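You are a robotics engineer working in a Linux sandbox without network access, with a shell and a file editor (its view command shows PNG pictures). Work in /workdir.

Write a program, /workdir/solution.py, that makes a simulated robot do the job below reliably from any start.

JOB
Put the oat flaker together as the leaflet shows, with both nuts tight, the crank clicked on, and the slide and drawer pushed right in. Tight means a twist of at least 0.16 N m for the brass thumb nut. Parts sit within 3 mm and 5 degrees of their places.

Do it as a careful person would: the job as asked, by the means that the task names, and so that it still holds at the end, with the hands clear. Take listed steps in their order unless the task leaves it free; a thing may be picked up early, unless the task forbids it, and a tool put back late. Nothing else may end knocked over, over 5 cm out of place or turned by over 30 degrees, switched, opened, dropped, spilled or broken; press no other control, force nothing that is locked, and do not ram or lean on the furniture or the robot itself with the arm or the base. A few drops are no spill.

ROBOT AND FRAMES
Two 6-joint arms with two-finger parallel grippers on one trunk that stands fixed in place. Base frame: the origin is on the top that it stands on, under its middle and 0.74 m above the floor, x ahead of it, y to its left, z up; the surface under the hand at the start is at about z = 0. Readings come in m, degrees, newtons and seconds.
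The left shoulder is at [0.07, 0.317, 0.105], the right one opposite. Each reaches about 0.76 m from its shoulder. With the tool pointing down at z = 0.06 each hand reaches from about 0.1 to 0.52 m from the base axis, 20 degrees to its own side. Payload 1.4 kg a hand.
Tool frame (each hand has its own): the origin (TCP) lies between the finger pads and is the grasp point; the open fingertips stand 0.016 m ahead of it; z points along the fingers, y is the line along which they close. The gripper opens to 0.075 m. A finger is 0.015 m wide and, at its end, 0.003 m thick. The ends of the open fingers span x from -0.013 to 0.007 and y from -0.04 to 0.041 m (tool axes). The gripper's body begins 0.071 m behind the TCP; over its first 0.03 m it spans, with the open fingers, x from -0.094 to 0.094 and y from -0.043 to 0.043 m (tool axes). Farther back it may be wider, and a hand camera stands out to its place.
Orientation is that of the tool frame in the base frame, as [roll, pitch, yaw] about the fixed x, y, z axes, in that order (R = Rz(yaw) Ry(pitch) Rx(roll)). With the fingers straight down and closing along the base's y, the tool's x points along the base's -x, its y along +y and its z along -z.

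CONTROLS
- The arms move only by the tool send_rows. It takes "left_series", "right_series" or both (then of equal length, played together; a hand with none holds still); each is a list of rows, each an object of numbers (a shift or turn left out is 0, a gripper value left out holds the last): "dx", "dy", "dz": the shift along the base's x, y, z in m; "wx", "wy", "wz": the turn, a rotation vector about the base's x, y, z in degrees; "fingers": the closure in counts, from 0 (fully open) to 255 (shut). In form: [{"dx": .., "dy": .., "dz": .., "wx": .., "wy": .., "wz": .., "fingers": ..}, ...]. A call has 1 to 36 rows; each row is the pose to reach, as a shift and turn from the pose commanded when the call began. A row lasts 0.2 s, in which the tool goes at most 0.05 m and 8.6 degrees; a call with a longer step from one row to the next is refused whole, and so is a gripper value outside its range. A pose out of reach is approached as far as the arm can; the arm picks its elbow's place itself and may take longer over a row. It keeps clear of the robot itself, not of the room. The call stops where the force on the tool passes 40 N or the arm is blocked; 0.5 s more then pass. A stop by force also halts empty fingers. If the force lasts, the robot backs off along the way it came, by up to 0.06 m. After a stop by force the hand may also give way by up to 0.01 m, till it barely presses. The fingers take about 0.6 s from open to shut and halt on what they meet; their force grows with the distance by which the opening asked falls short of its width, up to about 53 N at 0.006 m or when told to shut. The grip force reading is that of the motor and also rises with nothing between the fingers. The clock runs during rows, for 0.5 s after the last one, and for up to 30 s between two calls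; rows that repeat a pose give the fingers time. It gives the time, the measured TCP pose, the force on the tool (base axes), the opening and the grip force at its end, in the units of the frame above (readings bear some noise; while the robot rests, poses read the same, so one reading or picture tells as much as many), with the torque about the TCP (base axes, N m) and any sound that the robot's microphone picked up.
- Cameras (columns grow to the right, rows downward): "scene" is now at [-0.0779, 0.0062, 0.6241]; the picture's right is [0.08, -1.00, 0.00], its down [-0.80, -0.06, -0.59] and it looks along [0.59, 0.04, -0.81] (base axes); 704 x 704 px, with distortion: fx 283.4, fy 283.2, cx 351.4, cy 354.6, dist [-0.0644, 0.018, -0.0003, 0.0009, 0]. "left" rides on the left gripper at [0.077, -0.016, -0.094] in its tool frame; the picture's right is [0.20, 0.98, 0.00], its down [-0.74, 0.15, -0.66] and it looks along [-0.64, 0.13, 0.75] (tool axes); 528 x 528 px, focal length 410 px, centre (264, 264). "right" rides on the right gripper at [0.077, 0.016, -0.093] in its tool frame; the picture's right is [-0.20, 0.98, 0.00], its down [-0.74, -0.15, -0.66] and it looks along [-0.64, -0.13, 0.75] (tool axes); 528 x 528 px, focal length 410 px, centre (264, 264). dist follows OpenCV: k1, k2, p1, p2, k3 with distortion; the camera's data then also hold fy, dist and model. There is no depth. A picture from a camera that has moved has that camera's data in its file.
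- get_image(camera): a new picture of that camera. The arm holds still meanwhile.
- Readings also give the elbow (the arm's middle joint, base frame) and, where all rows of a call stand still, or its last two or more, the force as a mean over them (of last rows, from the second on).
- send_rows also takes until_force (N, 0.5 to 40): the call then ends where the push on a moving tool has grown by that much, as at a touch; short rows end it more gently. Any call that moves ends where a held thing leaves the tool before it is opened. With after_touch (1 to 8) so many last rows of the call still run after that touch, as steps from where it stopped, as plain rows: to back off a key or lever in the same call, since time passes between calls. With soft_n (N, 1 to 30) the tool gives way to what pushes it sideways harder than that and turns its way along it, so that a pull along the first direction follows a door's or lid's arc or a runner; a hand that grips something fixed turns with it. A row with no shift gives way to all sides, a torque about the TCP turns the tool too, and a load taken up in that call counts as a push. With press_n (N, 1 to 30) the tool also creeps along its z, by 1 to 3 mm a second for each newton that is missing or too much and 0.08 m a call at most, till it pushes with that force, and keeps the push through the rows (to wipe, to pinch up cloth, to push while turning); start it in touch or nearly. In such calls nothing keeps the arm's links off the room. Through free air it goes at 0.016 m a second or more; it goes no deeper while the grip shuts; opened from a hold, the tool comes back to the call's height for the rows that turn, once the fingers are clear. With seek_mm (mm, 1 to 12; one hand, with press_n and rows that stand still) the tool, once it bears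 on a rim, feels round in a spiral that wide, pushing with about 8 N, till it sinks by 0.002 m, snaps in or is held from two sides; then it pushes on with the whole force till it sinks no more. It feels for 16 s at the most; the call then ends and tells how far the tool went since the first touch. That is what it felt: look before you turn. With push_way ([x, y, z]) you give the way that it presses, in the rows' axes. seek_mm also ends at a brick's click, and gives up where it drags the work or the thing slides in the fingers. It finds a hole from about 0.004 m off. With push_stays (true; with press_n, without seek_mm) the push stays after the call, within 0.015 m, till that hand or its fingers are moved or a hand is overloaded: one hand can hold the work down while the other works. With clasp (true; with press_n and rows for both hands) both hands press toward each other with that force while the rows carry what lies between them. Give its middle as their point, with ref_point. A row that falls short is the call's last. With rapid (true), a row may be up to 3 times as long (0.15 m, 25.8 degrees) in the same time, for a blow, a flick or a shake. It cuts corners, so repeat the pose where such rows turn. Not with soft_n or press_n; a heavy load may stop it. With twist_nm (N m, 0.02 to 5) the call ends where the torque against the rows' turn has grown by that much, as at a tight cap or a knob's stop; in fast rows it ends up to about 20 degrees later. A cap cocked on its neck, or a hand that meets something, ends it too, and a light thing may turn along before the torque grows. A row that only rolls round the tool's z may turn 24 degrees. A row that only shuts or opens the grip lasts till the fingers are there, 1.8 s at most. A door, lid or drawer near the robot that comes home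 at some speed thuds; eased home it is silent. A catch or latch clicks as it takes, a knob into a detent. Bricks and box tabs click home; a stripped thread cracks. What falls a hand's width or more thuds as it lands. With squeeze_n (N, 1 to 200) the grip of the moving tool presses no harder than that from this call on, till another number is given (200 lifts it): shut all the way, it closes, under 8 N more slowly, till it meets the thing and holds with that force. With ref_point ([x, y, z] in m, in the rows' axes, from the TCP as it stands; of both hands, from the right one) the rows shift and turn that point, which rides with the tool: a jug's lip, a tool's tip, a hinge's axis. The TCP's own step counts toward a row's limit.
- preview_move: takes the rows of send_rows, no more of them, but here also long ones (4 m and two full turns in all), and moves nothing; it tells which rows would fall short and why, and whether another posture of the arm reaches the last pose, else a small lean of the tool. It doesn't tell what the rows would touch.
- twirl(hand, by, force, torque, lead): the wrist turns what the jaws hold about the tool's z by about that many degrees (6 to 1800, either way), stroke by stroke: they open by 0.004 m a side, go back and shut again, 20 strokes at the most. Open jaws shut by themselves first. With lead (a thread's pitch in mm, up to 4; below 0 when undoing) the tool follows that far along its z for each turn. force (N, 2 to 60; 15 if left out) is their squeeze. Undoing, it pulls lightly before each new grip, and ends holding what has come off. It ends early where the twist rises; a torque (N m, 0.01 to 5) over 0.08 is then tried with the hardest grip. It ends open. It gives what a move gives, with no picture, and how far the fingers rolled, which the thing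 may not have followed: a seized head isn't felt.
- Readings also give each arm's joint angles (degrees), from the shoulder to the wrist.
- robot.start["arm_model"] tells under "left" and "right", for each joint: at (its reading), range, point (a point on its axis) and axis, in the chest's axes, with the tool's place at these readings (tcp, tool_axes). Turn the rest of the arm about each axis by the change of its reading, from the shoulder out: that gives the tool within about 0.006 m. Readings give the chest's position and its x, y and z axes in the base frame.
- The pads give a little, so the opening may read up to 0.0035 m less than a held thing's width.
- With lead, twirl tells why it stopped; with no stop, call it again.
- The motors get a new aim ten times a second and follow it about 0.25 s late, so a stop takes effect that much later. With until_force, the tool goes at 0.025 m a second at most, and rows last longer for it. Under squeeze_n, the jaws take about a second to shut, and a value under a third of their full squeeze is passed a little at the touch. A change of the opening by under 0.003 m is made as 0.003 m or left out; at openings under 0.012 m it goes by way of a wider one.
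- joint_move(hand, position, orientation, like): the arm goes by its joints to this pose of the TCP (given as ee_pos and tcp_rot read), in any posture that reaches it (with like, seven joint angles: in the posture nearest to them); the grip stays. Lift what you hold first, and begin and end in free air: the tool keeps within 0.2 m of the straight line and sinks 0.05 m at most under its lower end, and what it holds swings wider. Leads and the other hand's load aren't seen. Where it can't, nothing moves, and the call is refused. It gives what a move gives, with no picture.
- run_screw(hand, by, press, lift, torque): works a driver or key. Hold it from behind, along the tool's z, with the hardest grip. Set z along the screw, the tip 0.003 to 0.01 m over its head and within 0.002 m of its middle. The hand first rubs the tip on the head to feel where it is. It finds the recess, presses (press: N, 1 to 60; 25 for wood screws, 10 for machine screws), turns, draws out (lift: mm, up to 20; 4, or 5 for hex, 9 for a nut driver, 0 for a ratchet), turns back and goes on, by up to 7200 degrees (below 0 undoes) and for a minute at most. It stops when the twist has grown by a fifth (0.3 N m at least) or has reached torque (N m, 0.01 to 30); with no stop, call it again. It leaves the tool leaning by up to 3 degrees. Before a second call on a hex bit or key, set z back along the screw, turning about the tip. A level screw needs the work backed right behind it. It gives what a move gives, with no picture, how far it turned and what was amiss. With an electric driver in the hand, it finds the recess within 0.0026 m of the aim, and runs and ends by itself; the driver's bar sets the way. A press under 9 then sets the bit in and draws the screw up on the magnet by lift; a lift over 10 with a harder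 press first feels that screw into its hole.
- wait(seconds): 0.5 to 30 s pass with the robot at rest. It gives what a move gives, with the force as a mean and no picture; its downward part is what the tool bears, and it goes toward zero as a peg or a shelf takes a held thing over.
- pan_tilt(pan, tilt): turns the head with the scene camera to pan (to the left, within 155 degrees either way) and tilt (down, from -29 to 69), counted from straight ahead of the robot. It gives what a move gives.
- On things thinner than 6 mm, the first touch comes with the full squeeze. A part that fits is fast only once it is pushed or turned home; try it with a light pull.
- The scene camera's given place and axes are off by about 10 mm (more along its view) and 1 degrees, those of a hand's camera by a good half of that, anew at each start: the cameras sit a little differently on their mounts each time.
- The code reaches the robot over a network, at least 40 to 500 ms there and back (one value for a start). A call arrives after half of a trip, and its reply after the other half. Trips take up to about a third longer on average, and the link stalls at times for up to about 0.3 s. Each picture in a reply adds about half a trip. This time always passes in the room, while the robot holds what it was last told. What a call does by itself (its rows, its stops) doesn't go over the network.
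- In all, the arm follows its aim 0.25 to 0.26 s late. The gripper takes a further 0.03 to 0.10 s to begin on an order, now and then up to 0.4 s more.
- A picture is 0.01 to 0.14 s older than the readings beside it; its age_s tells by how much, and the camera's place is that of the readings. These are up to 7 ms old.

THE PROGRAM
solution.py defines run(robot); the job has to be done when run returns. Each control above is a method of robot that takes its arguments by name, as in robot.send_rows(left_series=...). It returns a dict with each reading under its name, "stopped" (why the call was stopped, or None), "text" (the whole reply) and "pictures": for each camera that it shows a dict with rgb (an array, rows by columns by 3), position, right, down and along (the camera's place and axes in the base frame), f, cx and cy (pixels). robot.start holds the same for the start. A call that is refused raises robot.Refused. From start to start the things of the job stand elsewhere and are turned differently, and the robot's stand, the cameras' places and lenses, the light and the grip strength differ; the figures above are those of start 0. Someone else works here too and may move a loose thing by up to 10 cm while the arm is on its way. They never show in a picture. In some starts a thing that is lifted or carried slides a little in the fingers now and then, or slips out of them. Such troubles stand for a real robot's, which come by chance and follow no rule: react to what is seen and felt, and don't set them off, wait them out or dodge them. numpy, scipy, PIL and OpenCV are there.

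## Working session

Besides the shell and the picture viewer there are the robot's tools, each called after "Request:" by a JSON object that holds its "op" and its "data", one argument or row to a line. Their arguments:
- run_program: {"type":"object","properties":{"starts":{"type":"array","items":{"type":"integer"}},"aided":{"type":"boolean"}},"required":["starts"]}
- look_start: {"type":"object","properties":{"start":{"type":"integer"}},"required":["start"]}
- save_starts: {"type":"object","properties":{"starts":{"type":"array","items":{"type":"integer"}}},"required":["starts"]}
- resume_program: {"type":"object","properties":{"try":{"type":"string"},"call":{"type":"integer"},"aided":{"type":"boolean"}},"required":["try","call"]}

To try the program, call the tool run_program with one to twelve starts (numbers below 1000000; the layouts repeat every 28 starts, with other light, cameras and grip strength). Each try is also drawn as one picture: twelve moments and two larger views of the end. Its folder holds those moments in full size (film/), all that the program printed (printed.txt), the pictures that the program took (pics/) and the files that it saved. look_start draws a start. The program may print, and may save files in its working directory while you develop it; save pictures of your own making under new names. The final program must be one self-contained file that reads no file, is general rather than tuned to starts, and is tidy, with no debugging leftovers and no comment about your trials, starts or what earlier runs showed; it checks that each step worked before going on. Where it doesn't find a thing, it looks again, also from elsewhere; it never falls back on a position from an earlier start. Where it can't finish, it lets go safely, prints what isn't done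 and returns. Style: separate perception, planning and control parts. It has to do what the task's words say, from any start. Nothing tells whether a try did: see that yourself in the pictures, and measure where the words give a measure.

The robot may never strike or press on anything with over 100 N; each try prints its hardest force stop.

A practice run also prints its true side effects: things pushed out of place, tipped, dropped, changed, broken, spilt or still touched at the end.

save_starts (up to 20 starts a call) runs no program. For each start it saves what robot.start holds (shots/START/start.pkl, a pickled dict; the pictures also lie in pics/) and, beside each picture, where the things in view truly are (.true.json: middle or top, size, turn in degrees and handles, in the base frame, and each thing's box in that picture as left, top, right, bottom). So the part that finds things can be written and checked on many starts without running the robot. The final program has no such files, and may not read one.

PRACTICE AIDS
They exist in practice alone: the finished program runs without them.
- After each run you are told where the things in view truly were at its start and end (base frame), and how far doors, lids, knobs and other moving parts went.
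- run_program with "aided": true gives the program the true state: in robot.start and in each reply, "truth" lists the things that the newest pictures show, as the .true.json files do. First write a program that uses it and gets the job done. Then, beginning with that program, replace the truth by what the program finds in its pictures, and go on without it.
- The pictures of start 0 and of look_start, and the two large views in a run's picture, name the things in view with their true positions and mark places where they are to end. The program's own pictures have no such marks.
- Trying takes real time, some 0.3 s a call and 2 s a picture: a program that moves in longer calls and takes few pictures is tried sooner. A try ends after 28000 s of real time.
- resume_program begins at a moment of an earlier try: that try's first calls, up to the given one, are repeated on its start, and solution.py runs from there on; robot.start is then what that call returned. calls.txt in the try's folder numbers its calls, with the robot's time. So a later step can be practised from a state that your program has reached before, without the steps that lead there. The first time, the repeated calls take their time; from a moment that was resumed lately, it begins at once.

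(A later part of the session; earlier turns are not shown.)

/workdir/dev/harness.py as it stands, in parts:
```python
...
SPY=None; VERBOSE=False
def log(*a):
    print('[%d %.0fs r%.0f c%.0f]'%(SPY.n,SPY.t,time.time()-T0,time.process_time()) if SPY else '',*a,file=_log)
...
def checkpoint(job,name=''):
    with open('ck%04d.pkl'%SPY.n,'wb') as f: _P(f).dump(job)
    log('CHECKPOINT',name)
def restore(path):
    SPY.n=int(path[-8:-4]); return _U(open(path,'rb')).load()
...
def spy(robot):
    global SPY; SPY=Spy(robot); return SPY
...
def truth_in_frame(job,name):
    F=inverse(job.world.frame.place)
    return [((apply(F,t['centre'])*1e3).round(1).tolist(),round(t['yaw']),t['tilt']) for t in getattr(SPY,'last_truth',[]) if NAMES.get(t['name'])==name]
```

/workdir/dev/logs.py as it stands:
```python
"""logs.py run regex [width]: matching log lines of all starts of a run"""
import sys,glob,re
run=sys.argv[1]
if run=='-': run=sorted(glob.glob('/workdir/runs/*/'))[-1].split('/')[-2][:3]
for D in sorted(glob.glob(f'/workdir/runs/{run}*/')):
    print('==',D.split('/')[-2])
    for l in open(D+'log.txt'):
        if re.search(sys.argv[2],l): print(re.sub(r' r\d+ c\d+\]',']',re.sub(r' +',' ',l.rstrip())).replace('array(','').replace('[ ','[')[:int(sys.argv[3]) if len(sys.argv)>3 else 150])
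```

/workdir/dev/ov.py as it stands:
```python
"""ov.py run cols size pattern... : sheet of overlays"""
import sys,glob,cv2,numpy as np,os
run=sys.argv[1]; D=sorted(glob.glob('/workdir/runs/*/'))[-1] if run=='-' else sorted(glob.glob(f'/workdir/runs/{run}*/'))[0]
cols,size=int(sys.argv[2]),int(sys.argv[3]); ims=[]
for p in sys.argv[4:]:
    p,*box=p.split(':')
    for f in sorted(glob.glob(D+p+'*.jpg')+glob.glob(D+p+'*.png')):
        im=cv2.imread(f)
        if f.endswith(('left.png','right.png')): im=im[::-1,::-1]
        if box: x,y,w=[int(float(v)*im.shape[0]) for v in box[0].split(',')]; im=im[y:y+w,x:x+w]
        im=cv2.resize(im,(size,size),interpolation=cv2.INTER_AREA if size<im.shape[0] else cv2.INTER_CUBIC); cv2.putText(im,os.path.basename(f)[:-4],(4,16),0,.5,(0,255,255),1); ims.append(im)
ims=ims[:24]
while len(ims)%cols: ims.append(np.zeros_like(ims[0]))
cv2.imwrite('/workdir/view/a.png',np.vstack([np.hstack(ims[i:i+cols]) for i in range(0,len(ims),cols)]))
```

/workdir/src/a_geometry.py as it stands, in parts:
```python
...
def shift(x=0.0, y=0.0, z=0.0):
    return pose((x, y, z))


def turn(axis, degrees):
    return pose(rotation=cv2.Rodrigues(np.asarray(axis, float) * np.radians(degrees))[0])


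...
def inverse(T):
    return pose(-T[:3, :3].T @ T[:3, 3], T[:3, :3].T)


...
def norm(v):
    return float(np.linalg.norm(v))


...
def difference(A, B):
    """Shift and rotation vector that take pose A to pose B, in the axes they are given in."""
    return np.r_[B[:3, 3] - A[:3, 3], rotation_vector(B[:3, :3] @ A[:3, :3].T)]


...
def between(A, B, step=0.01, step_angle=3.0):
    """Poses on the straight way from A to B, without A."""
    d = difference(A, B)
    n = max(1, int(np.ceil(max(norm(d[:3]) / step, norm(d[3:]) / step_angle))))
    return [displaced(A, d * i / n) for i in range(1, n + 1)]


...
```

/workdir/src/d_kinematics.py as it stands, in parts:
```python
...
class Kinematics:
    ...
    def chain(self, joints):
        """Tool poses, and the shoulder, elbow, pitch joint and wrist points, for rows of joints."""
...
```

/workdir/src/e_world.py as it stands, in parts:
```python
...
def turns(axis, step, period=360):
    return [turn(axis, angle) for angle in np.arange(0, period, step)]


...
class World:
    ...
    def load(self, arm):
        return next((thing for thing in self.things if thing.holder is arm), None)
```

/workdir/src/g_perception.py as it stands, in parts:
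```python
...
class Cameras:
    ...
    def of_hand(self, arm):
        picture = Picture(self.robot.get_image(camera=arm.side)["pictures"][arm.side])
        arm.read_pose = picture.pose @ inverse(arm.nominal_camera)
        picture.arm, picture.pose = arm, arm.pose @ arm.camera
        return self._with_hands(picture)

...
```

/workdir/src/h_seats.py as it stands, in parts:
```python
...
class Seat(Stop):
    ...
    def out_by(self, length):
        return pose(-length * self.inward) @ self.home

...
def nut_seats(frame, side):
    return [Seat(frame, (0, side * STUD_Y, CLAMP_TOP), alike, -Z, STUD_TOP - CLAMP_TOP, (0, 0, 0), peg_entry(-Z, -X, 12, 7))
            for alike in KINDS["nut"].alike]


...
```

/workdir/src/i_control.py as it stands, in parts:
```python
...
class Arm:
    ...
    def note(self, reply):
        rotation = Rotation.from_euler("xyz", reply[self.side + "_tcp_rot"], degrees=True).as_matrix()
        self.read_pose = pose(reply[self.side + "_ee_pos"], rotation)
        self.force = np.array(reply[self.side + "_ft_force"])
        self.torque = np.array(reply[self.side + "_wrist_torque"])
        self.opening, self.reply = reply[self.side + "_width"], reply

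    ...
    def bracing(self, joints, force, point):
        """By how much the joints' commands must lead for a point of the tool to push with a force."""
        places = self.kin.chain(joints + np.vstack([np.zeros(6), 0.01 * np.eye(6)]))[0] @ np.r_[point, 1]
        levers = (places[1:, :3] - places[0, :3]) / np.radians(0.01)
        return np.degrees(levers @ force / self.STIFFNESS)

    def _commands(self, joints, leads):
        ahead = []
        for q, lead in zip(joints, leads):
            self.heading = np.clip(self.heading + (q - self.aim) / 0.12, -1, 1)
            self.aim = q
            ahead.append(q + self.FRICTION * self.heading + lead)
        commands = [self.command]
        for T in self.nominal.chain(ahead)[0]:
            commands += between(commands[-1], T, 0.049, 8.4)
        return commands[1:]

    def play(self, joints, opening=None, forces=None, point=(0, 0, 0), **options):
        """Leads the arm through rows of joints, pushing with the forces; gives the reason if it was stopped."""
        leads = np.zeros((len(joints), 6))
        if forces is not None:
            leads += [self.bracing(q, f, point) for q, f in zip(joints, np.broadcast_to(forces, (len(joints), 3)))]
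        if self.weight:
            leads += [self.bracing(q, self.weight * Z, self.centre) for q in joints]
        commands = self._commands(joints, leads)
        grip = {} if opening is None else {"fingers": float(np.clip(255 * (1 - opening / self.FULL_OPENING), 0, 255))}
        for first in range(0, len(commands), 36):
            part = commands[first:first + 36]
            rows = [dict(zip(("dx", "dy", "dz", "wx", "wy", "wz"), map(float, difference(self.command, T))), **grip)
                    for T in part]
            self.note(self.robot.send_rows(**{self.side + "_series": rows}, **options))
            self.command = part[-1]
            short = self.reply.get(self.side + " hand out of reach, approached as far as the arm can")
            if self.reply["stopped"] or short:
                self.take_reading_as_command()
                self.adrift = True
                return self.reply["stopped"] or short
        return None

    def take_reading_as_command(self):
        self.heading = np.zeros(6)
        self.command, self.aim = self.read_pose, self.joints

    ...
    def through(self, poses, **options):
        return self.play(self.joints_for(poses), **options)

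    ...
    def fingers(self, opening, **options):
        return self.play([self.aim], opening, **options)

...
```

```bash
cd /workdir && python dev/logs.py - '.' 220 | grep -v '  fit' | head -40
```

```text
== 020_start16
[279 532s] fit sight nut 0.88/87 frame 0.73/354 x [[0.0, 0.2, 0.5, -0.0, -0.1, -0.0], [0.0, -0.0, -0.2, 0.0, 0.0, 0.0]]
[281 534s] fit sight nut 0.89/87 frame 0.72/323 x [[0.3, -0.1, 0.2, -0.0, -0.0, -0.1], [0.0, -0.0, -0.2, 0.0, 0.0, 0.0]]
[281 534s] hover [-1.03 -0.72 -2.64 -0.47 0.47 -0.14]
[282 537s] down [1.18 -0.01 7.3 0.43 -0.62 -0.06] [3.3 2.5 5.7]
[283 538s] pull [1.05 -0.11 7.7 -0.35 0.24 -0.02] [-4. -3.2 -6.2]
[284 540s] rest [1.25 0.18 7.62 -0.01 -0.21 -0.06] [1.4 0.9 1.9]
[285 540s] fit sight nut 0.87/88 frame 0.72/327 x [[0.2, -0.1, 0.3, 0.0, -0.1, -0.0], [0.1, -0.0, -0.1, 0.0, 0.1, 0.0]]
[285 540s] [([9.9, -55.2, 162.1], 153, 0), ([-178.2, -234.3, 8.4], -99, 0)]
[285 540s] CHECKPOINT on
[285 540s] slack [(-90, -4), (-75, 3), (-60, 10), (-45, 15), (-30, 19), (-15, 21), (0, 21), (15, 20), (30, 17), (45, 12), (60, 7), (75, 0), (90, -7)]
[290 550s] 0 w 22.4 [0.31 0.27 0.82 0.27 -0.37 0.17] [-0.67 -0.16 0.24 0.1 -0.08 0.07] [0.18 -0.08 0.03] [([9.9, -55.2, 162.1], 71, 0)]
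[295 562s] 1 w 23.1 [0.92 -0.11 0.76 0.06 -0.2 0.04] [-0.67 -0.16 0.33 0.29 0.03 0.24] [-0.01 0.01 0.02] [([9.9, -55.2, 162.1], -19, 0)]
[300 574s] 2 w 22.4 [1.21 -0.01 0.44 0.17 -0.28 0. ] [-0.47 -0.26 0.14 0.11 0.03 0.27] [0.06 -0.07 0.03] [([9.9, -55.2, 161.1], -108, 0)]
[305 586s] 3 w 23.1 [0.82 0.38 1.04 0.16 -0.19 0.04] [-0.47 -0.17 0.63 0.11 -0.07 0.17] [0.12 0.02 0.05] [([9.9, -55.2, 161.1], 163, 0)]
[310 598s] 4 w 22.4 [0.72 0.47 0.25 0.06 -0.2 0.14] [-0.28 -0.57 -0.17 0.21 -0.06 0.51] [-0.11 0.02 0.07] [([9.9, -55.2, 161.1], 73, 0)]
[315 610s] 5 w 23.1 [0.9 -0.12 1.22 0.27 -0.47 0.03] [-0.57 -0.26 0.57 0.1 0.23 0.16] [-0.05 -0.07 0.05] [([9.9, -55.2, 161.1], -16, 0)]
[320 622s] 6 w 22.4 [0.62 0.18 1.34 0.07 -0.29 0.1 ] [-0.37 -0.35 0.96 0.11 0.13 0.27] [-0.12 0.1 0.1 ] [([9.9, -55.2, 160.1], -107, 0)]
[325 635s] 7 w 23.1 [0.81 -0.04 0.32 0.17 -0.47 0.13] [-0.67 -0.28 0.23 0.2 -0.08 0.01] [0.08 0.02 0.05] [([9.9, -55.2, 160.1], 164, 0)]
[330 646s] 8 w 22.4 [1.12 0.28 0.25 0.16 -0.1 -0.03] [-0.47 0.01 -0.19 0.2 -0.17 0.21] [0.07 0.04 0.04] [([9.9, -55.2, 160.1], 73, 0)]
[335 659s] 9 w 23.1 [0.81 -0.22 0.36 0.16 -0.1 -0.13] [-0.47 -0.18 0.04 0.2 0.03 0.3 ] [0.18 -0.05 0.06] [([9.9, -55.2, 160.1], -16, 0)]
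[340 671s] 10 w 22.4 [1.01 0.46 0.82 0.16 -0.38 -0.03] [-0.26 0.03 0.54 0.01 0.02 0.23] [0.16 -0.02 0.11] [([9.9, -55.2, 159.1], -107, 0)]
[345 683s] 11 w 23.1 [0.61 0.25 1.02 0.17 -0.38 0.07] [-0.67 -0.08 0.55 0.2 0.23 0.4 ] [0.13 -0.08 0.06] [([9.9, -55.2, 159.1], 164, 0)]
[350 695s] 12 w 22.4 [1.01 -0.43 0.75 0.07 -0.29 0. ] [-0.76 0.01 0.54 0.1 0.02 0.07] [0.14 -0.1 0.04] [([9.9, -55.2, 159.1], 73, 0)]
[355 707s] 13 w 23.1 [0.81 0.05 0.83 -0.04 -0.39 -0.03] [-0.47 -0.29 0.73 0.11 -0.07 0.27] [0.06 0.05 0.03] [([9.9, -55.2, 159.1], -16, 0)]
[355 707s] CHECKPOINT turned
```

```bash
cd /workdir && ls runs/020_start16/pics | tr '\n' ' '; python dev/ov.py 020 4 380 'pics/*right:0.2,0.2,0.6'; head -c 600 runs/020_start16/pics/$(ls runs/020_start16/pics | tail -2 | head -1)
```

```text
320_right.json 320_right.png 322_right.json 322_right.png 324_right.json 324_right.png 329_right.json 329_right.png 334_right.json 334_right.png 339_right.json 339_right.png 345_right.json 345_right.png 350_right.json 350_right.png 356_right.json 356_right.png 361_right.json 361_right.png 366_right.json 366_right.png 372_right.json 372_right.png 377_right.json 377_right.png 382_right.json 382_right.png 388_right.json 388_right.png 393_right.json 393_right.png 398_right.json 398_right.png 404_right.json 404_right.png {"position": [0.2372, -0.0334, 0.2305], "right": [0.1606, 0.983, 0.0885], "down": [0.45, -0.1528, 0.8799], "along": [0.8785, -0.1015, -0.4669], "f": 409.7, "cx": 264.0, "cy": 264.0, "age_s": 0.043}
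```

View /workdir/view/a.png

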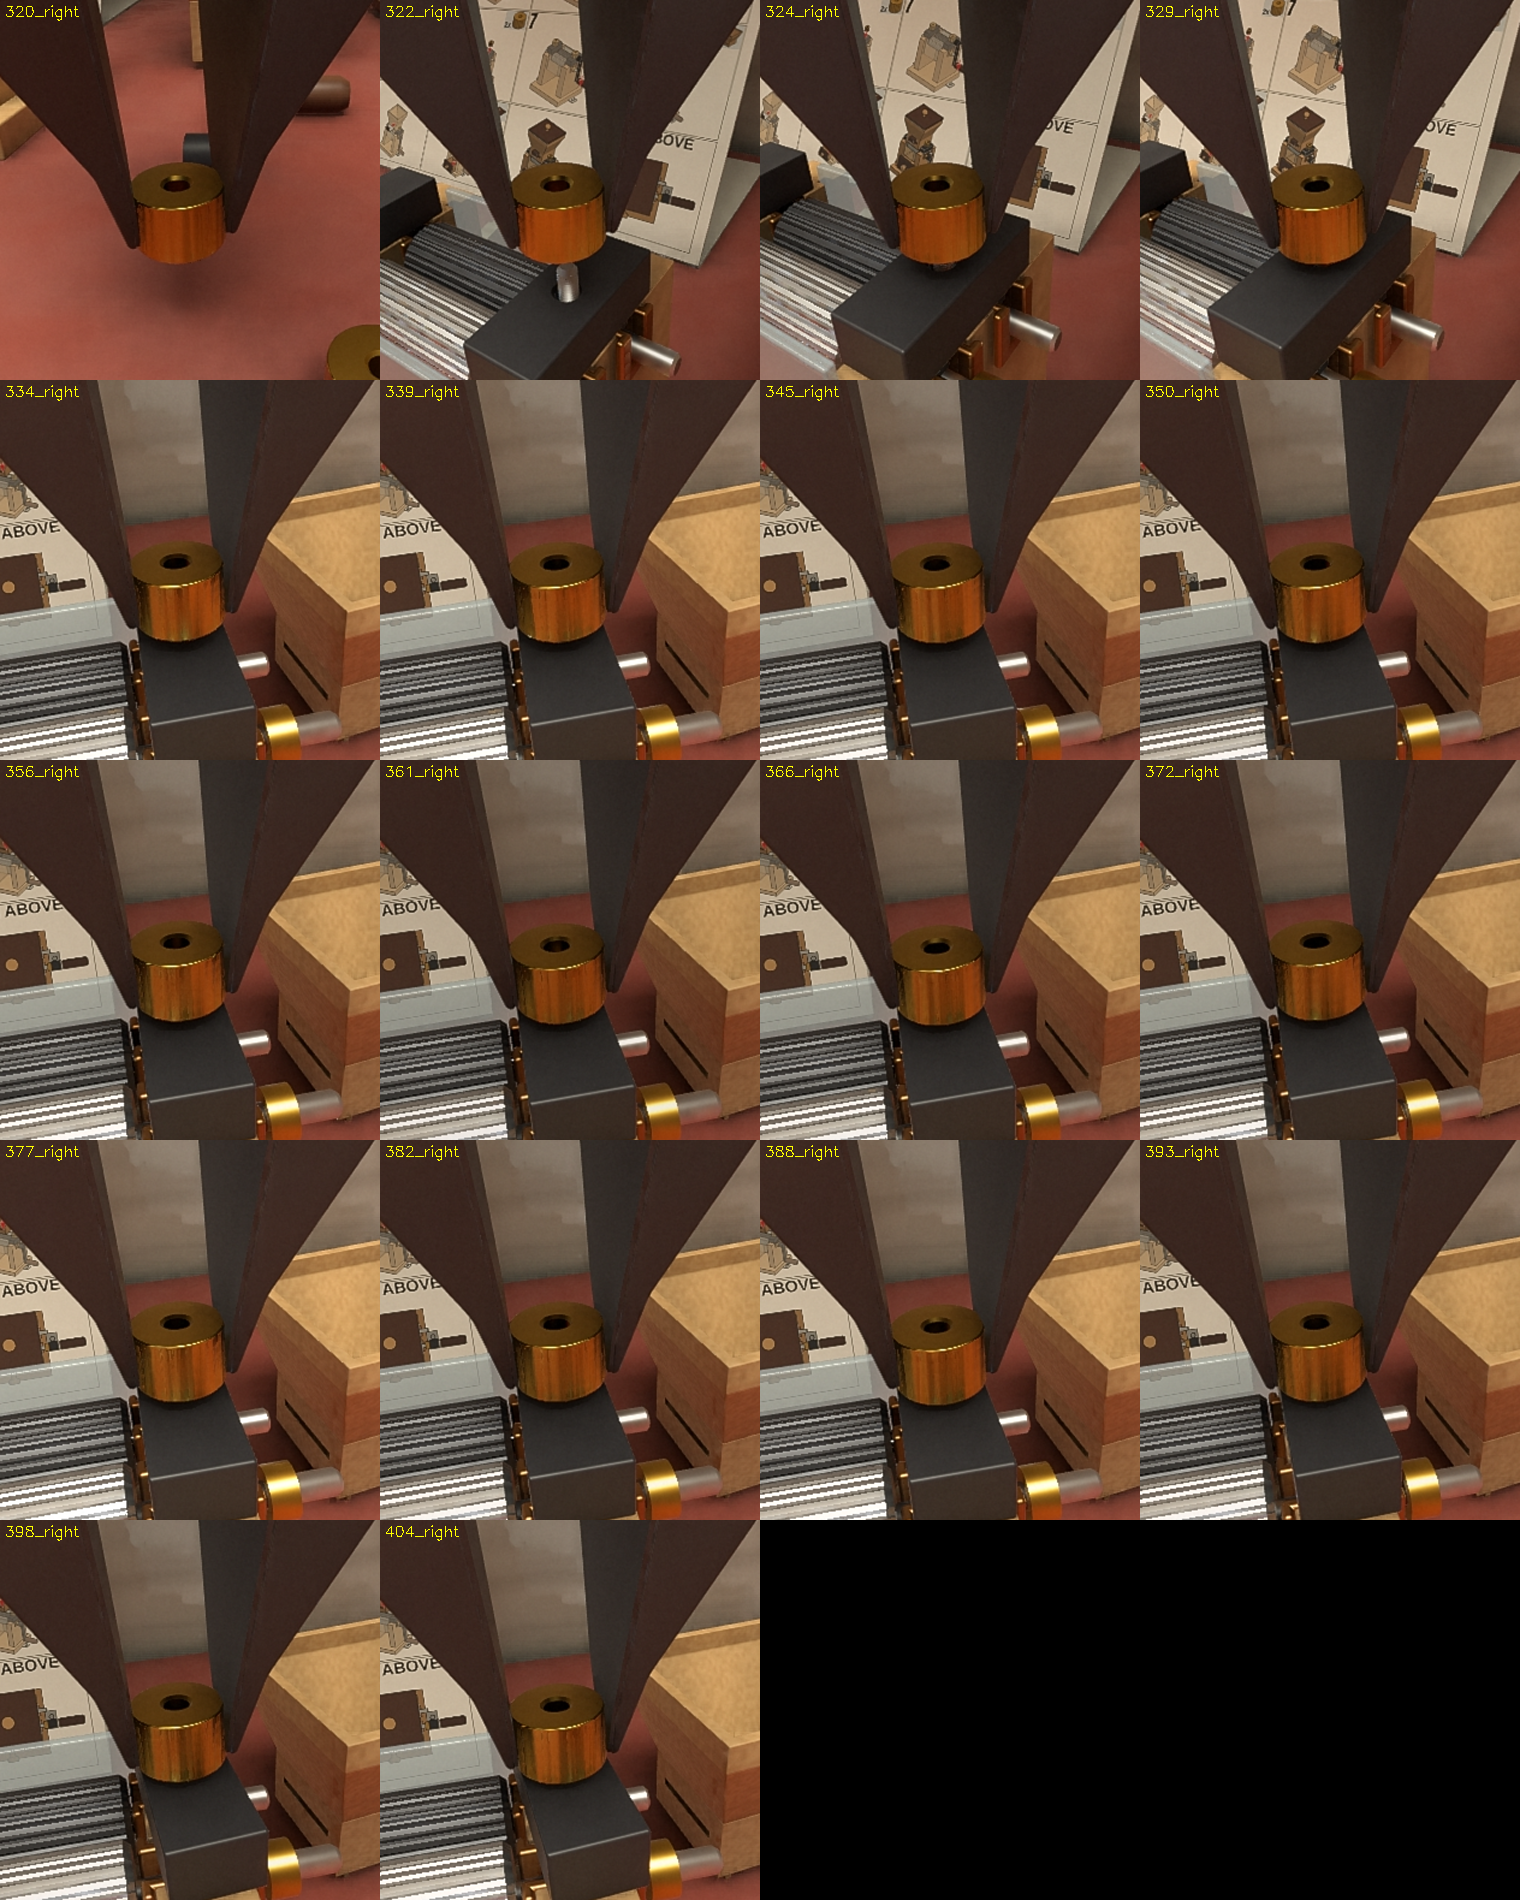

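```bash
cd /workdir && python - <<'E'
import re
p='src/i_control.py'; s=open(p).read()
old=s[s.index("    def _commands(self"):s.index("    def take_reading_as_command")]
new='''    def _commands(self, joints, leads):
        """The poses to send, and for each the row of joints that it belongs to."""
        ahead = []
        for q, lead in zip(joints, leads):
            self.heading = np.clip(self.heading + (q - self.aim) / 0.12, -1, 1)
            self.aim = q
            ahead.append(q + self.FRICTION * self.heading + lead)
        commands = [(self.command, 0)]
        for k, T in enumerate(self.nominal.chain(ahead)[0]):
            commands += [(step, k) for step in between(commands[-1][0], T, 0.049, 8.4)]
        return commands[1:]

    def play(self, joints, opening=None, forces=None, point=(0, 0, 0), **options):
        """Leads the arm through rows of joints, pushing with the forces; gives the reason if it was stopped."""
        leads = np.zeros((len(joints), 6))
        if forces is not None:
            leads += [self.bracing(q, f, point) for q, f in zip(joints, np.broadcast_to(forces, (len(joints), 3)))]
        if self.weight:
            leads += [self.bracing(q, self.weight * Z, self.centre) for q in joints]
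        grips = [{} if width is None else {"fingers": float(np.clip(255 * (1 - width / self.FULL_OPENING), 0, 255))}
                 for width in np.broadcast_to(opening, len(joints))]
        commands = self._commands(joints, leads)
        for first in range(0, len(commands), 36):
            part = commands[first:first + 36]
            rows = [dict(zip(("dx", "dy", "dz", "wx", "wy", "wz"), map(float, difference(self.command, T))), **grips[k])
                    for T, k in part]
            self.note(self.robot.send_rows(**{self.side + "_series": rows}, **options))
            self.command = part[-1][0]
            short = self.reply.get(self.side + " hand out of reach, approached as far as the arm can")
            if self.reply["stopped"] or short:
                self.take_reading_as_command()
                self.adrift = True
                return self.reply["stopped"] or short
        return None

'''
open(p,'w').write(s.replace(old,new))
E
cat > dev/exp1.py <<'E'
exec(open('/workdir/dev/harness.py').read())
def run(robot):
    robot=spy(robot); s=restore('/workdir/runs/020_start16/ck0285.pkl'); w=s.world; F=w.frame.place
    try:
        a=s.right; th=w.load(a)
        seat=min(nut_seats(F,-1),key=lambda q:norm((q.home@inverse(th.grip))[:3,2]-[.24,.24,-.94]))
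        T0=seat.out_by(.0065+.003)@inverse(th.grip)
        def at(ang,dz): return seat.home@shift(z=dz)@turn(Z,ang)@inverse(seat.home)@T0
        A=56; dz=0; tight=0; sq=12; G=np.linspace(-A,A,15)
        for k in range(34):
            t0=SPY.t
            a.through([at(-A if k else 0,dz)]+[at(g,dz+.004) for g in G if k or g>0][1:-1]+[at(A,dz+.001),at(A,dz),at(A,dz)],opening=.032,squeeze_n=200)
            t1=SPY.t; d0=difference(at(A,dz),a.pose)*U
            a.through([at(A,dz)]+[at(g,dz) for g in G[::-1][1:]],opening=0.0,squeeze_n=sq); d=difference(at(-A,dz),a.pose)*U
            t2=SPY.t
            s.cameras.of_hand(a); n=[t for t in truth_in_frame(s,'nut') if t[0][2]>100][0]
            log(k,'sq',sq,'%.1f %.1f w %.1f'%(t1-t0,t2-t1,a.opening*1e3),d0[:3],d,a.torque[2],n[0][2],n[1],[t[1] for t in truth_in_frame(s,'clamp')])
            dz=max(dz-.001*2*A/360,-.0065)
            if d[5]>1.2:
                tight+=1; sq=(12,12,20,30,40,53,200,200)[tight]
                if tight==1: checkpoint(s,'tight')
                if tight==7: break
    except Exception: log(traceback.format_exc())
E
```

```text
(no output)
```

Request:
{"op": "resume_program", "data": {
  "try": "020_start16",
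  "call": 285,
  "aided": true
}}

```text
start 16: the program ran to its end; ended at 855 s after 102 calls; force stops 0; side effects: flaker nut1 is still touched; picture: runs/021_start16/film.png
truly, at the start (base frame, m): bronze bush middle [0.162, 0.149, 0.011], turned 32.0 degrees; bronze bush middle [0.254, 0.206, 0.011], turned -108.0 degrees; bronze bush middle [0.468, 0.038, 0.011], turned 79.0 degrees; bronze bush middle [0.457, 0.405, 0.011], turned -159.0 degrees; long roller middle [0.434, 0.17, 0.024], turned -169.0 degrees; short roller middle [0.494, 0.188, 0.024], turned 11.0 degrees; clear guard middle [0.354, 0.324, 0.035], turned -90.0 degrees; bearing clamp middle [0.259, 0.35, 0.012], turned 135.0 degrees; clear guard middle [0.402, 0.324, 0.035], turned -90.0 degrees; oat hopper middle [0.461, -0.175, 0.056], turned -173.0 degrees; feed slide middle [0.321, -0.31, 0.009], turned 51.0 degrees; hopper lid middle [0.563, -0.343, 0.02], turned -79.0 degrees; flake drawer middle [0.283, -0.439, 0.029], turned -98.0 degrees; brass thumb nut middle [0.191, -0.179, 0.008], turned 128.0 degrees; brass thumb nut middle [0.164, -0.232, 0.008], turned -99.0 degrees; flaker crank middle [0.307, -0.202, 0.01], turned 3.0 degrees
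truly, at the end (base frame, m): bronze bush middle [0.365, -0.051, 0.119], turned -90.0 degrees; bronze bush middle [0.365, 0.051, 0.119], turned -90.0 degrees; bronze bush middle [0.334, -0.051, 0.119], turned -90.0 degrees; bronze bush middle [0.335, 0.051, 0.119], turned 90.0 degrees; long roller middle [0.335, -0.005, 0.118], turned 180.0 degrees; short roller middle [0.365, 0.0, 0.118], turned 0.0 degrees; clear guard middle [0.388, 0.0, 0.108], turned 90.0 degrees; bearing clamp middle [0.349, 0.051, 0.136], turned 90.0 degrees; clear guard middle [0.312, 0.0, 0.108], turned 90.0 degrees; bearing clamp middle [0.349, -0.051, 0.136], turned -91.0 degrees; oat hopper middle [0.461, -0.175, 0.056], turned -173.0 degrees; feed slide middle [0.321, -0.31, 0.009], turned 51.0 degrees; hopper lid middle [0.563, -0.343, 0.02], turned -79.0 degrees; flake drawer middle [0.283, -0.439, 0.029], turned -98.0 degrees; brass thumb nut middle [0.35, -0.051, 0.156], turned 133.0 degrees; brass thumb nut middle [0.164, -0.232, 0.008], turned -99.0 degrees
```

```bash
cd /workdir && python dev/logs.py - '.' 220 | grep -v '  fit' | (head -4; echo; tail -18)
```

```text
== 021_start16
[288 547s] 0 sq 12 3.0 4.4 w 23.4 [-0.11 0.12 0.46] [-0.43 0.18 0.27 0.01 -0.12 0.11] 0.07 162.1 43 [90, -91]
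[291 556s] 1 sq 12 4.6 4.5 w 23.4 [-0.31 -0.09 0.07] [-0.43 -0.03 -0.41 0.12 -0.03 0.24] 0.08 161.1 -69 [90, -91]
[294 566s] 2 sq 12 4.6 4.4 w 23.1 [-0.13 -0.18 1.15] [-0.23 -0.22 -1.56 0.1 0.38 -0.01] 0.12 161.1 179 [90, -91]
```

```bash
cd /workdir && python dev/logs.py - '.' 220 | tail -18
```

```text
[339 703s] 17 sq 12 4.6 4.6 w 22.7 [0.18 0.47 0.24] [-0.34 -0.36 -0.01 0.18 0.26 0.13] 0.04 157.1 -11 [90, -91]
[342 712s] 18 sq 12 4.7 4.4 w 22.7 [-0.2 0.28 0.2 ] [-0.83 0.12 -0.03 0.12 -0.04 0.14] 0.08 156.1 -119 [90, -91]
[345 721s] 19 sq 12 4.6 4.4 w 22.7 [-1.01 -0.33 0.01] [-0.34 -0.08 -0.21 -0.02 0.12 1.27] 0.14 156.1 136 [90, -91]
[345 721s] CHECKPOINT tight
[348 730s] 20 sq 12 4.7 4.4 w 22.7 [-0.52 -0.03 -0.2 ] [1.86 -0.17 -0.14 -0.13 -0.39 0.28] 0.0 156.1 134 [90, -91]
[351 740s] 21 sq 12 4.7 5.0 w 22.7 [-0.63 -0.14 0.36] [-1.93 0.1 -0.2 0.09 0.28 0.5 ] 0.06 156.1 133 [90, -91]
[354 749s] 22 sq 12 4.9 4.4 w 22.7 [0.08 0.47 -0.52] [-1.62 0.3 -1.48 -0.08 0.41 0.43] 0.12 156.1 133 [90, -91]
[357 759s] 23 sq 12 4.8 4.9 w 22.7 [0.07 0.15 -0.55] [-1.62 0.11 -0.28 0.01 0.39 0.36] 0.06 156.1 133 [90, -91]
[360 769s] 24 sq 12 5.0 4.6 w 22.7 [0.87 0.78 0.95] [-2.41 0.4 -0.18 -0.08 0.41 0.53] 0.08 156.1 133 [90, -91]
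[363 778s] 25 sq 12 4.8 4.6 w 22.7 [-0.22 0.17 -0.01] [1.94 -0.18 -0.08 0.15 -0.43 0.39] 0.09 156.1 133 [90, -91]
[366 788s] 26 sq 12 4.8 4.6 w 22.7 [-0.23 -0.24 -0.13] [-1.23 0.41 0.19 0.07 0.18 0.5 ] 0.12 156.1 133 [90, -91]
[369 797s] 27 sq 12 5.0 4.6 w 22.7 [0.87 1.57 1.14] [-0.94 -0.58 -0.2 0.18 0.27 0.53] 0.08 156.1 133 [90, -91]
[372 806s] 28 sq 12 4.8 4.6 w 22.7 [-0.33 0.55 1.04] [1.94 -0.17 0.23 0.06 -0.42 0.36] 0.18 156.1 133 [90, -91]
[375 816s] 29 sq 12 4.9 4.6 w 22.7 [0.77 -0.12 0.55] [-1.93 0.02 -0.18 0.12 0.48 0.39] 0.07 156.1 133 [90, -91]
[378 826s] 30 sq 12 4.9 4.6 w 22.7 [0.77 -0.32 0.85] [2.05 -0.28 -0.28 -0.05 -0.5 0.32] 0.16 156.1 133 [90, -91]
[381 835s] 31 sq 12 4.8 4.7 w 22.7 [0.76 0.37 0.44] [-1.62 0.4 -1.49 0.01 0.39 0.36] 0.09 156.1 133 [90, -91]
[384 844s] 32 sq 12 5.0 4.5 w 22.7 [-0.81 0.15 -1.3 ] [1.65 -0.29 -1.27 -0.04 -0.41 0.22] 0.1 156.1 133 [90, -91]
[387 855s] 33 sq 12 5.8 4.6 w 22.7 [0.07 0.07 0.17] [-1.03 -0.08 -0.98 -0.07 0.41 0.63] 0.07 156.1 133 [90, -91]
```

```bash
cd /workdir && cat > dev/exp1.py <<'E'
exec(open('/workdir/dev/harness.py').read())
def run(robot):
    robot=spy(robot); s=restore('/workdir/runs/021_start16/ck0345.pkl'); w=s.world; F=w.frame.place
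    try:
        a=s.right; th=w.load(a)
        seat=min(nut_seats(F,-1),key=lambda q:norm((q.home@inverse(th.grip))[:3,2]-[.24,.24,-.94]))
        T0=seat.out_by(.002)@inverse(th.grip)
        def at(ang,dz=0): return seat.home@shift(z=dz)@turn(Z,ang)@inverse(seat.home)@T0
        last=-56
        for sq in (18,25,35,45,200):
            a.through([at(last)]+[at(g,.004) for g in np.arange(last,10,8)[1:]]+[at(15,.001),at(15),at(15)],opening=.032,squeeze_n=200)
            a.fingers(0,squeeze_n=sq); log('sq',sq,a.reply['right_finger_force'],a.opening,a.torque)
            for g in (12,9,6,0,-10,-25):
                a.through([at(g)]); d=difference(at(g),a.pose)*U; tq=a.torque[2]; lag=a.aim-a.joints
                s.cameras.of_hand(a); n=[t for t in truth_in_frame(s,'nut') if t[0][2]>100][0]
                log('  ',g,d,tq,lag,n[1],[t[1] for t in truth_in_frame(s,'clamp')])
            last=-25
    except Exception: log(traceback.format_exc())
E
```

```text
(no output)
```

Request:
{"op": "resume_program", "data": {
  "try": "021_start16",
  "call": 345,
  "aided": true
}}

```text
start 16: the program ran to its end; ended at 790 s after 70 calls; force stops 0; side effects: flaker nut1 is still touched; picture: runs/022_start16/film.png
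truly, at the start (base frame, m): bronze bush middle [0.162, 0.149, 0.011], turned 32.0 degrees; bronze bush middle [0.254, 0.206, 0.011], turned -108.0 degrees; bronze bush middle [0.468, 0.038, 0.011], turned 79.0 degrees; bronze bush middle [0.457, 0.405, 0.011], turned -159.0 degrees; long roller middle [0.434, 0.17, 0.024], turned -169.0 degrees; short roller middle [0.494, 0.188, 0.024], turned 11.0 degrees; clear guard middle [0.354, 0.324, 0.035], turned -90.0 degrees; bearing clamp middle [0.259, 0.35, 0.012], turned 135.0 degrees; clear guard middle [0.402, 0.324, 0.035], turned -90.0 degrees; oat hopper middle [0.461, -0.175, 0.056], turned -173.0 degrees; feed slide middle [0.321, -0.31, 0.009], turned 51.0 degrees; hopper lid middle [0.563, -0.343, 0.02], turned -79.0 degrees; flake drawer middle [0.283, -0.439, 0.029], turned -98.0 degrees; brass thumb nut middle [0.191, -0.179, 0.008], turned 128.0 degrees; brass thumb nut middle [0.164, -0.232, 0.008], turned -99.0 degrees; flaker crank middle [0.307, -0.202, 0.01], turned 3.0 degrees
truly, at the end (base frame, m): bronze bush middle [0.365, -0.051, 0.119], turned -90.0 degrees; bronze bush middle [0.365, 0.051, 0.119], turned -90.0 degrees; bronze bush middle [0.334, -0.051, 0.119], turned -90.0 degrees; bronze bush middle [0.335, 0.051, 0.119], turned 90.0 degrees; long roller middle [0.335, -0.005, 0.118], turned 180.0 degrees; short roller middle [0.365, 0.0, 0.118], turned 0.0 degrees; clear guard middle [0.388, 0.0, 0.108], turned 90.0 degrees; bearing clamp middle [0.349, 0.051, 0.136], turned 90.0 degrees; clear guard middle [0.312, 0.0, 0.108], turned 90.0 degrees; bearing clamp middle [0.349, -0.051, 0.136], turned -91.0 degrees; oat hopper middle [0.461, -0.175, 0.056], turned -173.0 degrees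; feed slide middle [0.321, -0.31, 0.009], turned 51.0 degrees; hopper lid middle [0.563, -0.343, 0.02], turned -79.0 degrees; brass thumb nut middle [0.35, -0.051, 0.156], turned 117.0 degrees; brass thumb nut middle [0.164, -0.232, 0.008], turned -99.0 degrees; flaker crank middle [0.307, -0.202, 0.01], turned 3.0 degrees
```

```bash
cd /workdir && python dev/logs.py - '.' 220 | tail -40
```

```text
== 022_start16
[347 727s] sq 18 14.8 0.0227 [-0.15 -0.1 -0.03]
[349 728s] 12 [1.31 0.9 -1.2 0.06 -0.2 1.38] 0.21 [0.04 -0.19 -0.05 0.3 0.39 1.38] 136 [90, -91]
[351 729s] 9 [1.68 0.94 -1.25 -0.03 -0.25 1.59] 0.27 [0.04 -0.27 0.04 0.27 0.38 1.61] 136 [90, -91]
[353 731s] 6 [1.91 1.22 -1.4 -0.02 -0.5 1.27] 0.29 [-0.06 -0.13 -0.21 0.63 0.09 1.26] 136 [90, -91]
[355 732s] 0 [2.67 1.4 -1.55 0.11 -0.53 1.09] 0.24 [0.03 -0.16 -0.24 0.84 0.14 1.15] 136 [90, -91]
[357 734s] -10 [2.02 0.28 -1.38 0.36 -0.25 1. ] 0.16 [0.27 0.12 -0.55 0.9 0.54 1.16] 136 [90, -91]
[359 736s] -25 [2.15 0.65 -1. 0.11 -0.59 1.2 ] 0.3 [0.05 0.17 -0.56 1.07 0.1 1.29] 136 [90, -91]
[361 741s] sq 25 22.6 0.0227 [0.07 0. 0.06]
[363 742s] 12 [1.02 -0.08 -0.57 -0.15 -0.18 1.54] 0.25 [0.07 -0.18 0.11 -0.05 0.31 1.61] 136 [90, -91]
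[365 743s] 9 [1.27 0.24 -0.85 -0.13 -0.41 1.53] 0.36 [-0. -0.06 -0.15 0.31 0.17 1.56] 136 [90, -91]
[367 745s] 6 [1.62 0.53 -0.89 -0.14 -0.51 1.63] 0.27 [-0.03 -0.08 -0.14 0.41 0.13 1.66] 135 [90, -91]
[369 746s] 0 [2.07 0.91 -0.63 -0.02 -0.52 1.26] 0.26 [-0.01 -0.11 -0.08 0.53 0.09 1.3 ] 135 [90, -91]
[371 748s] -10 [1.43 0.29 -0.46 0.09 -0.21 0.73] 0.1 [0.11 -0.05 -0.09 0.38 0.22 0.82] 135 [90, -91]
[373 749s] -25 [2.96 0.77 -0.67 -0.17 -0.38 1.32] 0.29 [0.1 -0.34 0.23 0.47 0.09 1.48] 135 [90, -91]
[375 754s] sq 35 33.2 0.0224 [-0.14 -0.14 0.02]
[377 755s] 12 [0.82 -0.49 -1.27 -0.32 -0.28 1.98] 0.38 [0.02 -0.1 -0.14 0.04 0.26 2.04] 135 [90, -91]
[379 757s] 9 [0.87 -0.55 -0.93 -0.14 -0.27 2.06] 0.28 [0.11 -0. -0.21 0.14 0.46 2.15] 132 [90, -91]
[381 758s] 6 [0.62 -0.37 -0.85 -0.23 -0.31 2.27] 0.36 [0.03 0. -0.2 0.13 0.42 2.29] 130 [90, -91]
[383 760s] 0 [1.38 -0.2 -1.4 -0.2 -0.44 2.22] 0.38 [0.05 0.03 -0.39 0.5 0.37 2.29] 127 [90, -91]
[385 762s] -10 [1.03 -0.02 -1.16 -0.05 -0.31 1.16] 0.25 [0.04 0.1 -0.44 0.59 0.18 1.22] 127 [90, -91]
[387 763s] -25 [2.65 0.67 -0.88 0.11 -0.37 0.93] 0.22 [0.16 -0.1 -0.15 0.75 0.19 1.09] 127 [90, -91]
[389 768s] sq 45 39.1 0.0224 [-0.02 -0.2 -0.13]
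[391 768s] 12 [0.32 -0.87 -0.34 -0.07 0.18 0.68] 0.19 [0.2 -0.13 0.11 -0.24 0.35 0.81] 127 [90, -91]
[393 770s] 9 [0.68 -1.03 -0.29 -0.26 -0.08 1.89] 0.28 [0.15 -0.14 0.14 -0.28 0.45 2.03] 127 [90, -91]
[395 771s] 6 [0.72 -1.06 -0.33 -0.16 -0.23 2.6 ] 0.45 [0.18 0.03 -0.11 -0.04 0.69 2.72] 127 [90, -91]
[397 773s] 0 [0.69 -0.5 -0.77 -0.39 -0.37 3.08] 0.57 [0.01 -0.02 -0.15 0.1 0.56 3.1 ] 124 [90, -91]
[399 775s] -10 [0.84 -0.22 -0.65 -0.09 -0.22 2.06] 0.36 [0.1 0.06 -0.26 0.38 0.55 2.1 ] 124 [90, -91]
[401 776s] -25 [1.94 0.56 -0.49 0.39 -0.38 0.33] 0.08 [0.17 0.18 -0.43 0.87 0.19 0.47] 124 [90, -91]
[403 780s] sq 200 58.3 0.0224 [-0.04 -0.18 -0.04]
[405 782s] 12 [1.3 0.02 -0.61 0.4 -0.21 0.64] 0.08 [0.24 0.18 -0.44 0.6 0.45 0.78] 124 [90, -91]
[407 783s] 9 [0.96 -0.34 -0.64 0.33 -0.06 0.93] 0.12 [0.28 0.14 -0.37 0.41 0.61 1.07] 124 [90, -91]
[409 784s] 6 [1.02 -0.27 -0.76 0.03 -0.29 1.73] 0.35 [0.13 0.08 -0.3 0.34 0.48 1.82] 124 [90, -91]
[411 786s] 0 [1.87 -1. -0.72 -0.01 -0.69 3.28] 0.62 [0.24 0.34 -0.68 0.75 0.79 3.47] 123 [90, -91]
[413 787s] -10 [1.63 -0.64 -0.79 -0.14 -0.65 4.12] 0.72 [0.18 0.33 -0.68 0.88 0.99 4.22] 117 [90, -91]
[415 789s] -25 [1.45 0.06 -0.35 0.06 -0.18 1.72] 0.33 [0.18 0.04 -0.19 0.56 0.55 1.84] 117 [90, -91]
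```

```bash
cd /workdir
python - <<'E'
import cv2,numpy as np
ims=[]
for f,box in (('runs/006_start0/v21_crank_right.png',None),('runs/006_start0/v22_crank_right.png',None),('runs/004_start0/pics/008_left.png',(.35,.3,.55))):
    im=cv2.imread(f)
    if 'pics' in f: im=im[::-1,::-1]
    if box: x,y,w=[int(v*528) for v in box]; im=im[y:y+w,x:x+w]
    ims.append((255*(cv2.resize(im,(520,520),interpolation=cv2.INTER_CUBIC)/255)**.7).astype(np.uint8))
cv2.imwrite('view/a.png',np.hstack(ims))
E
```

```text
(no output)
```

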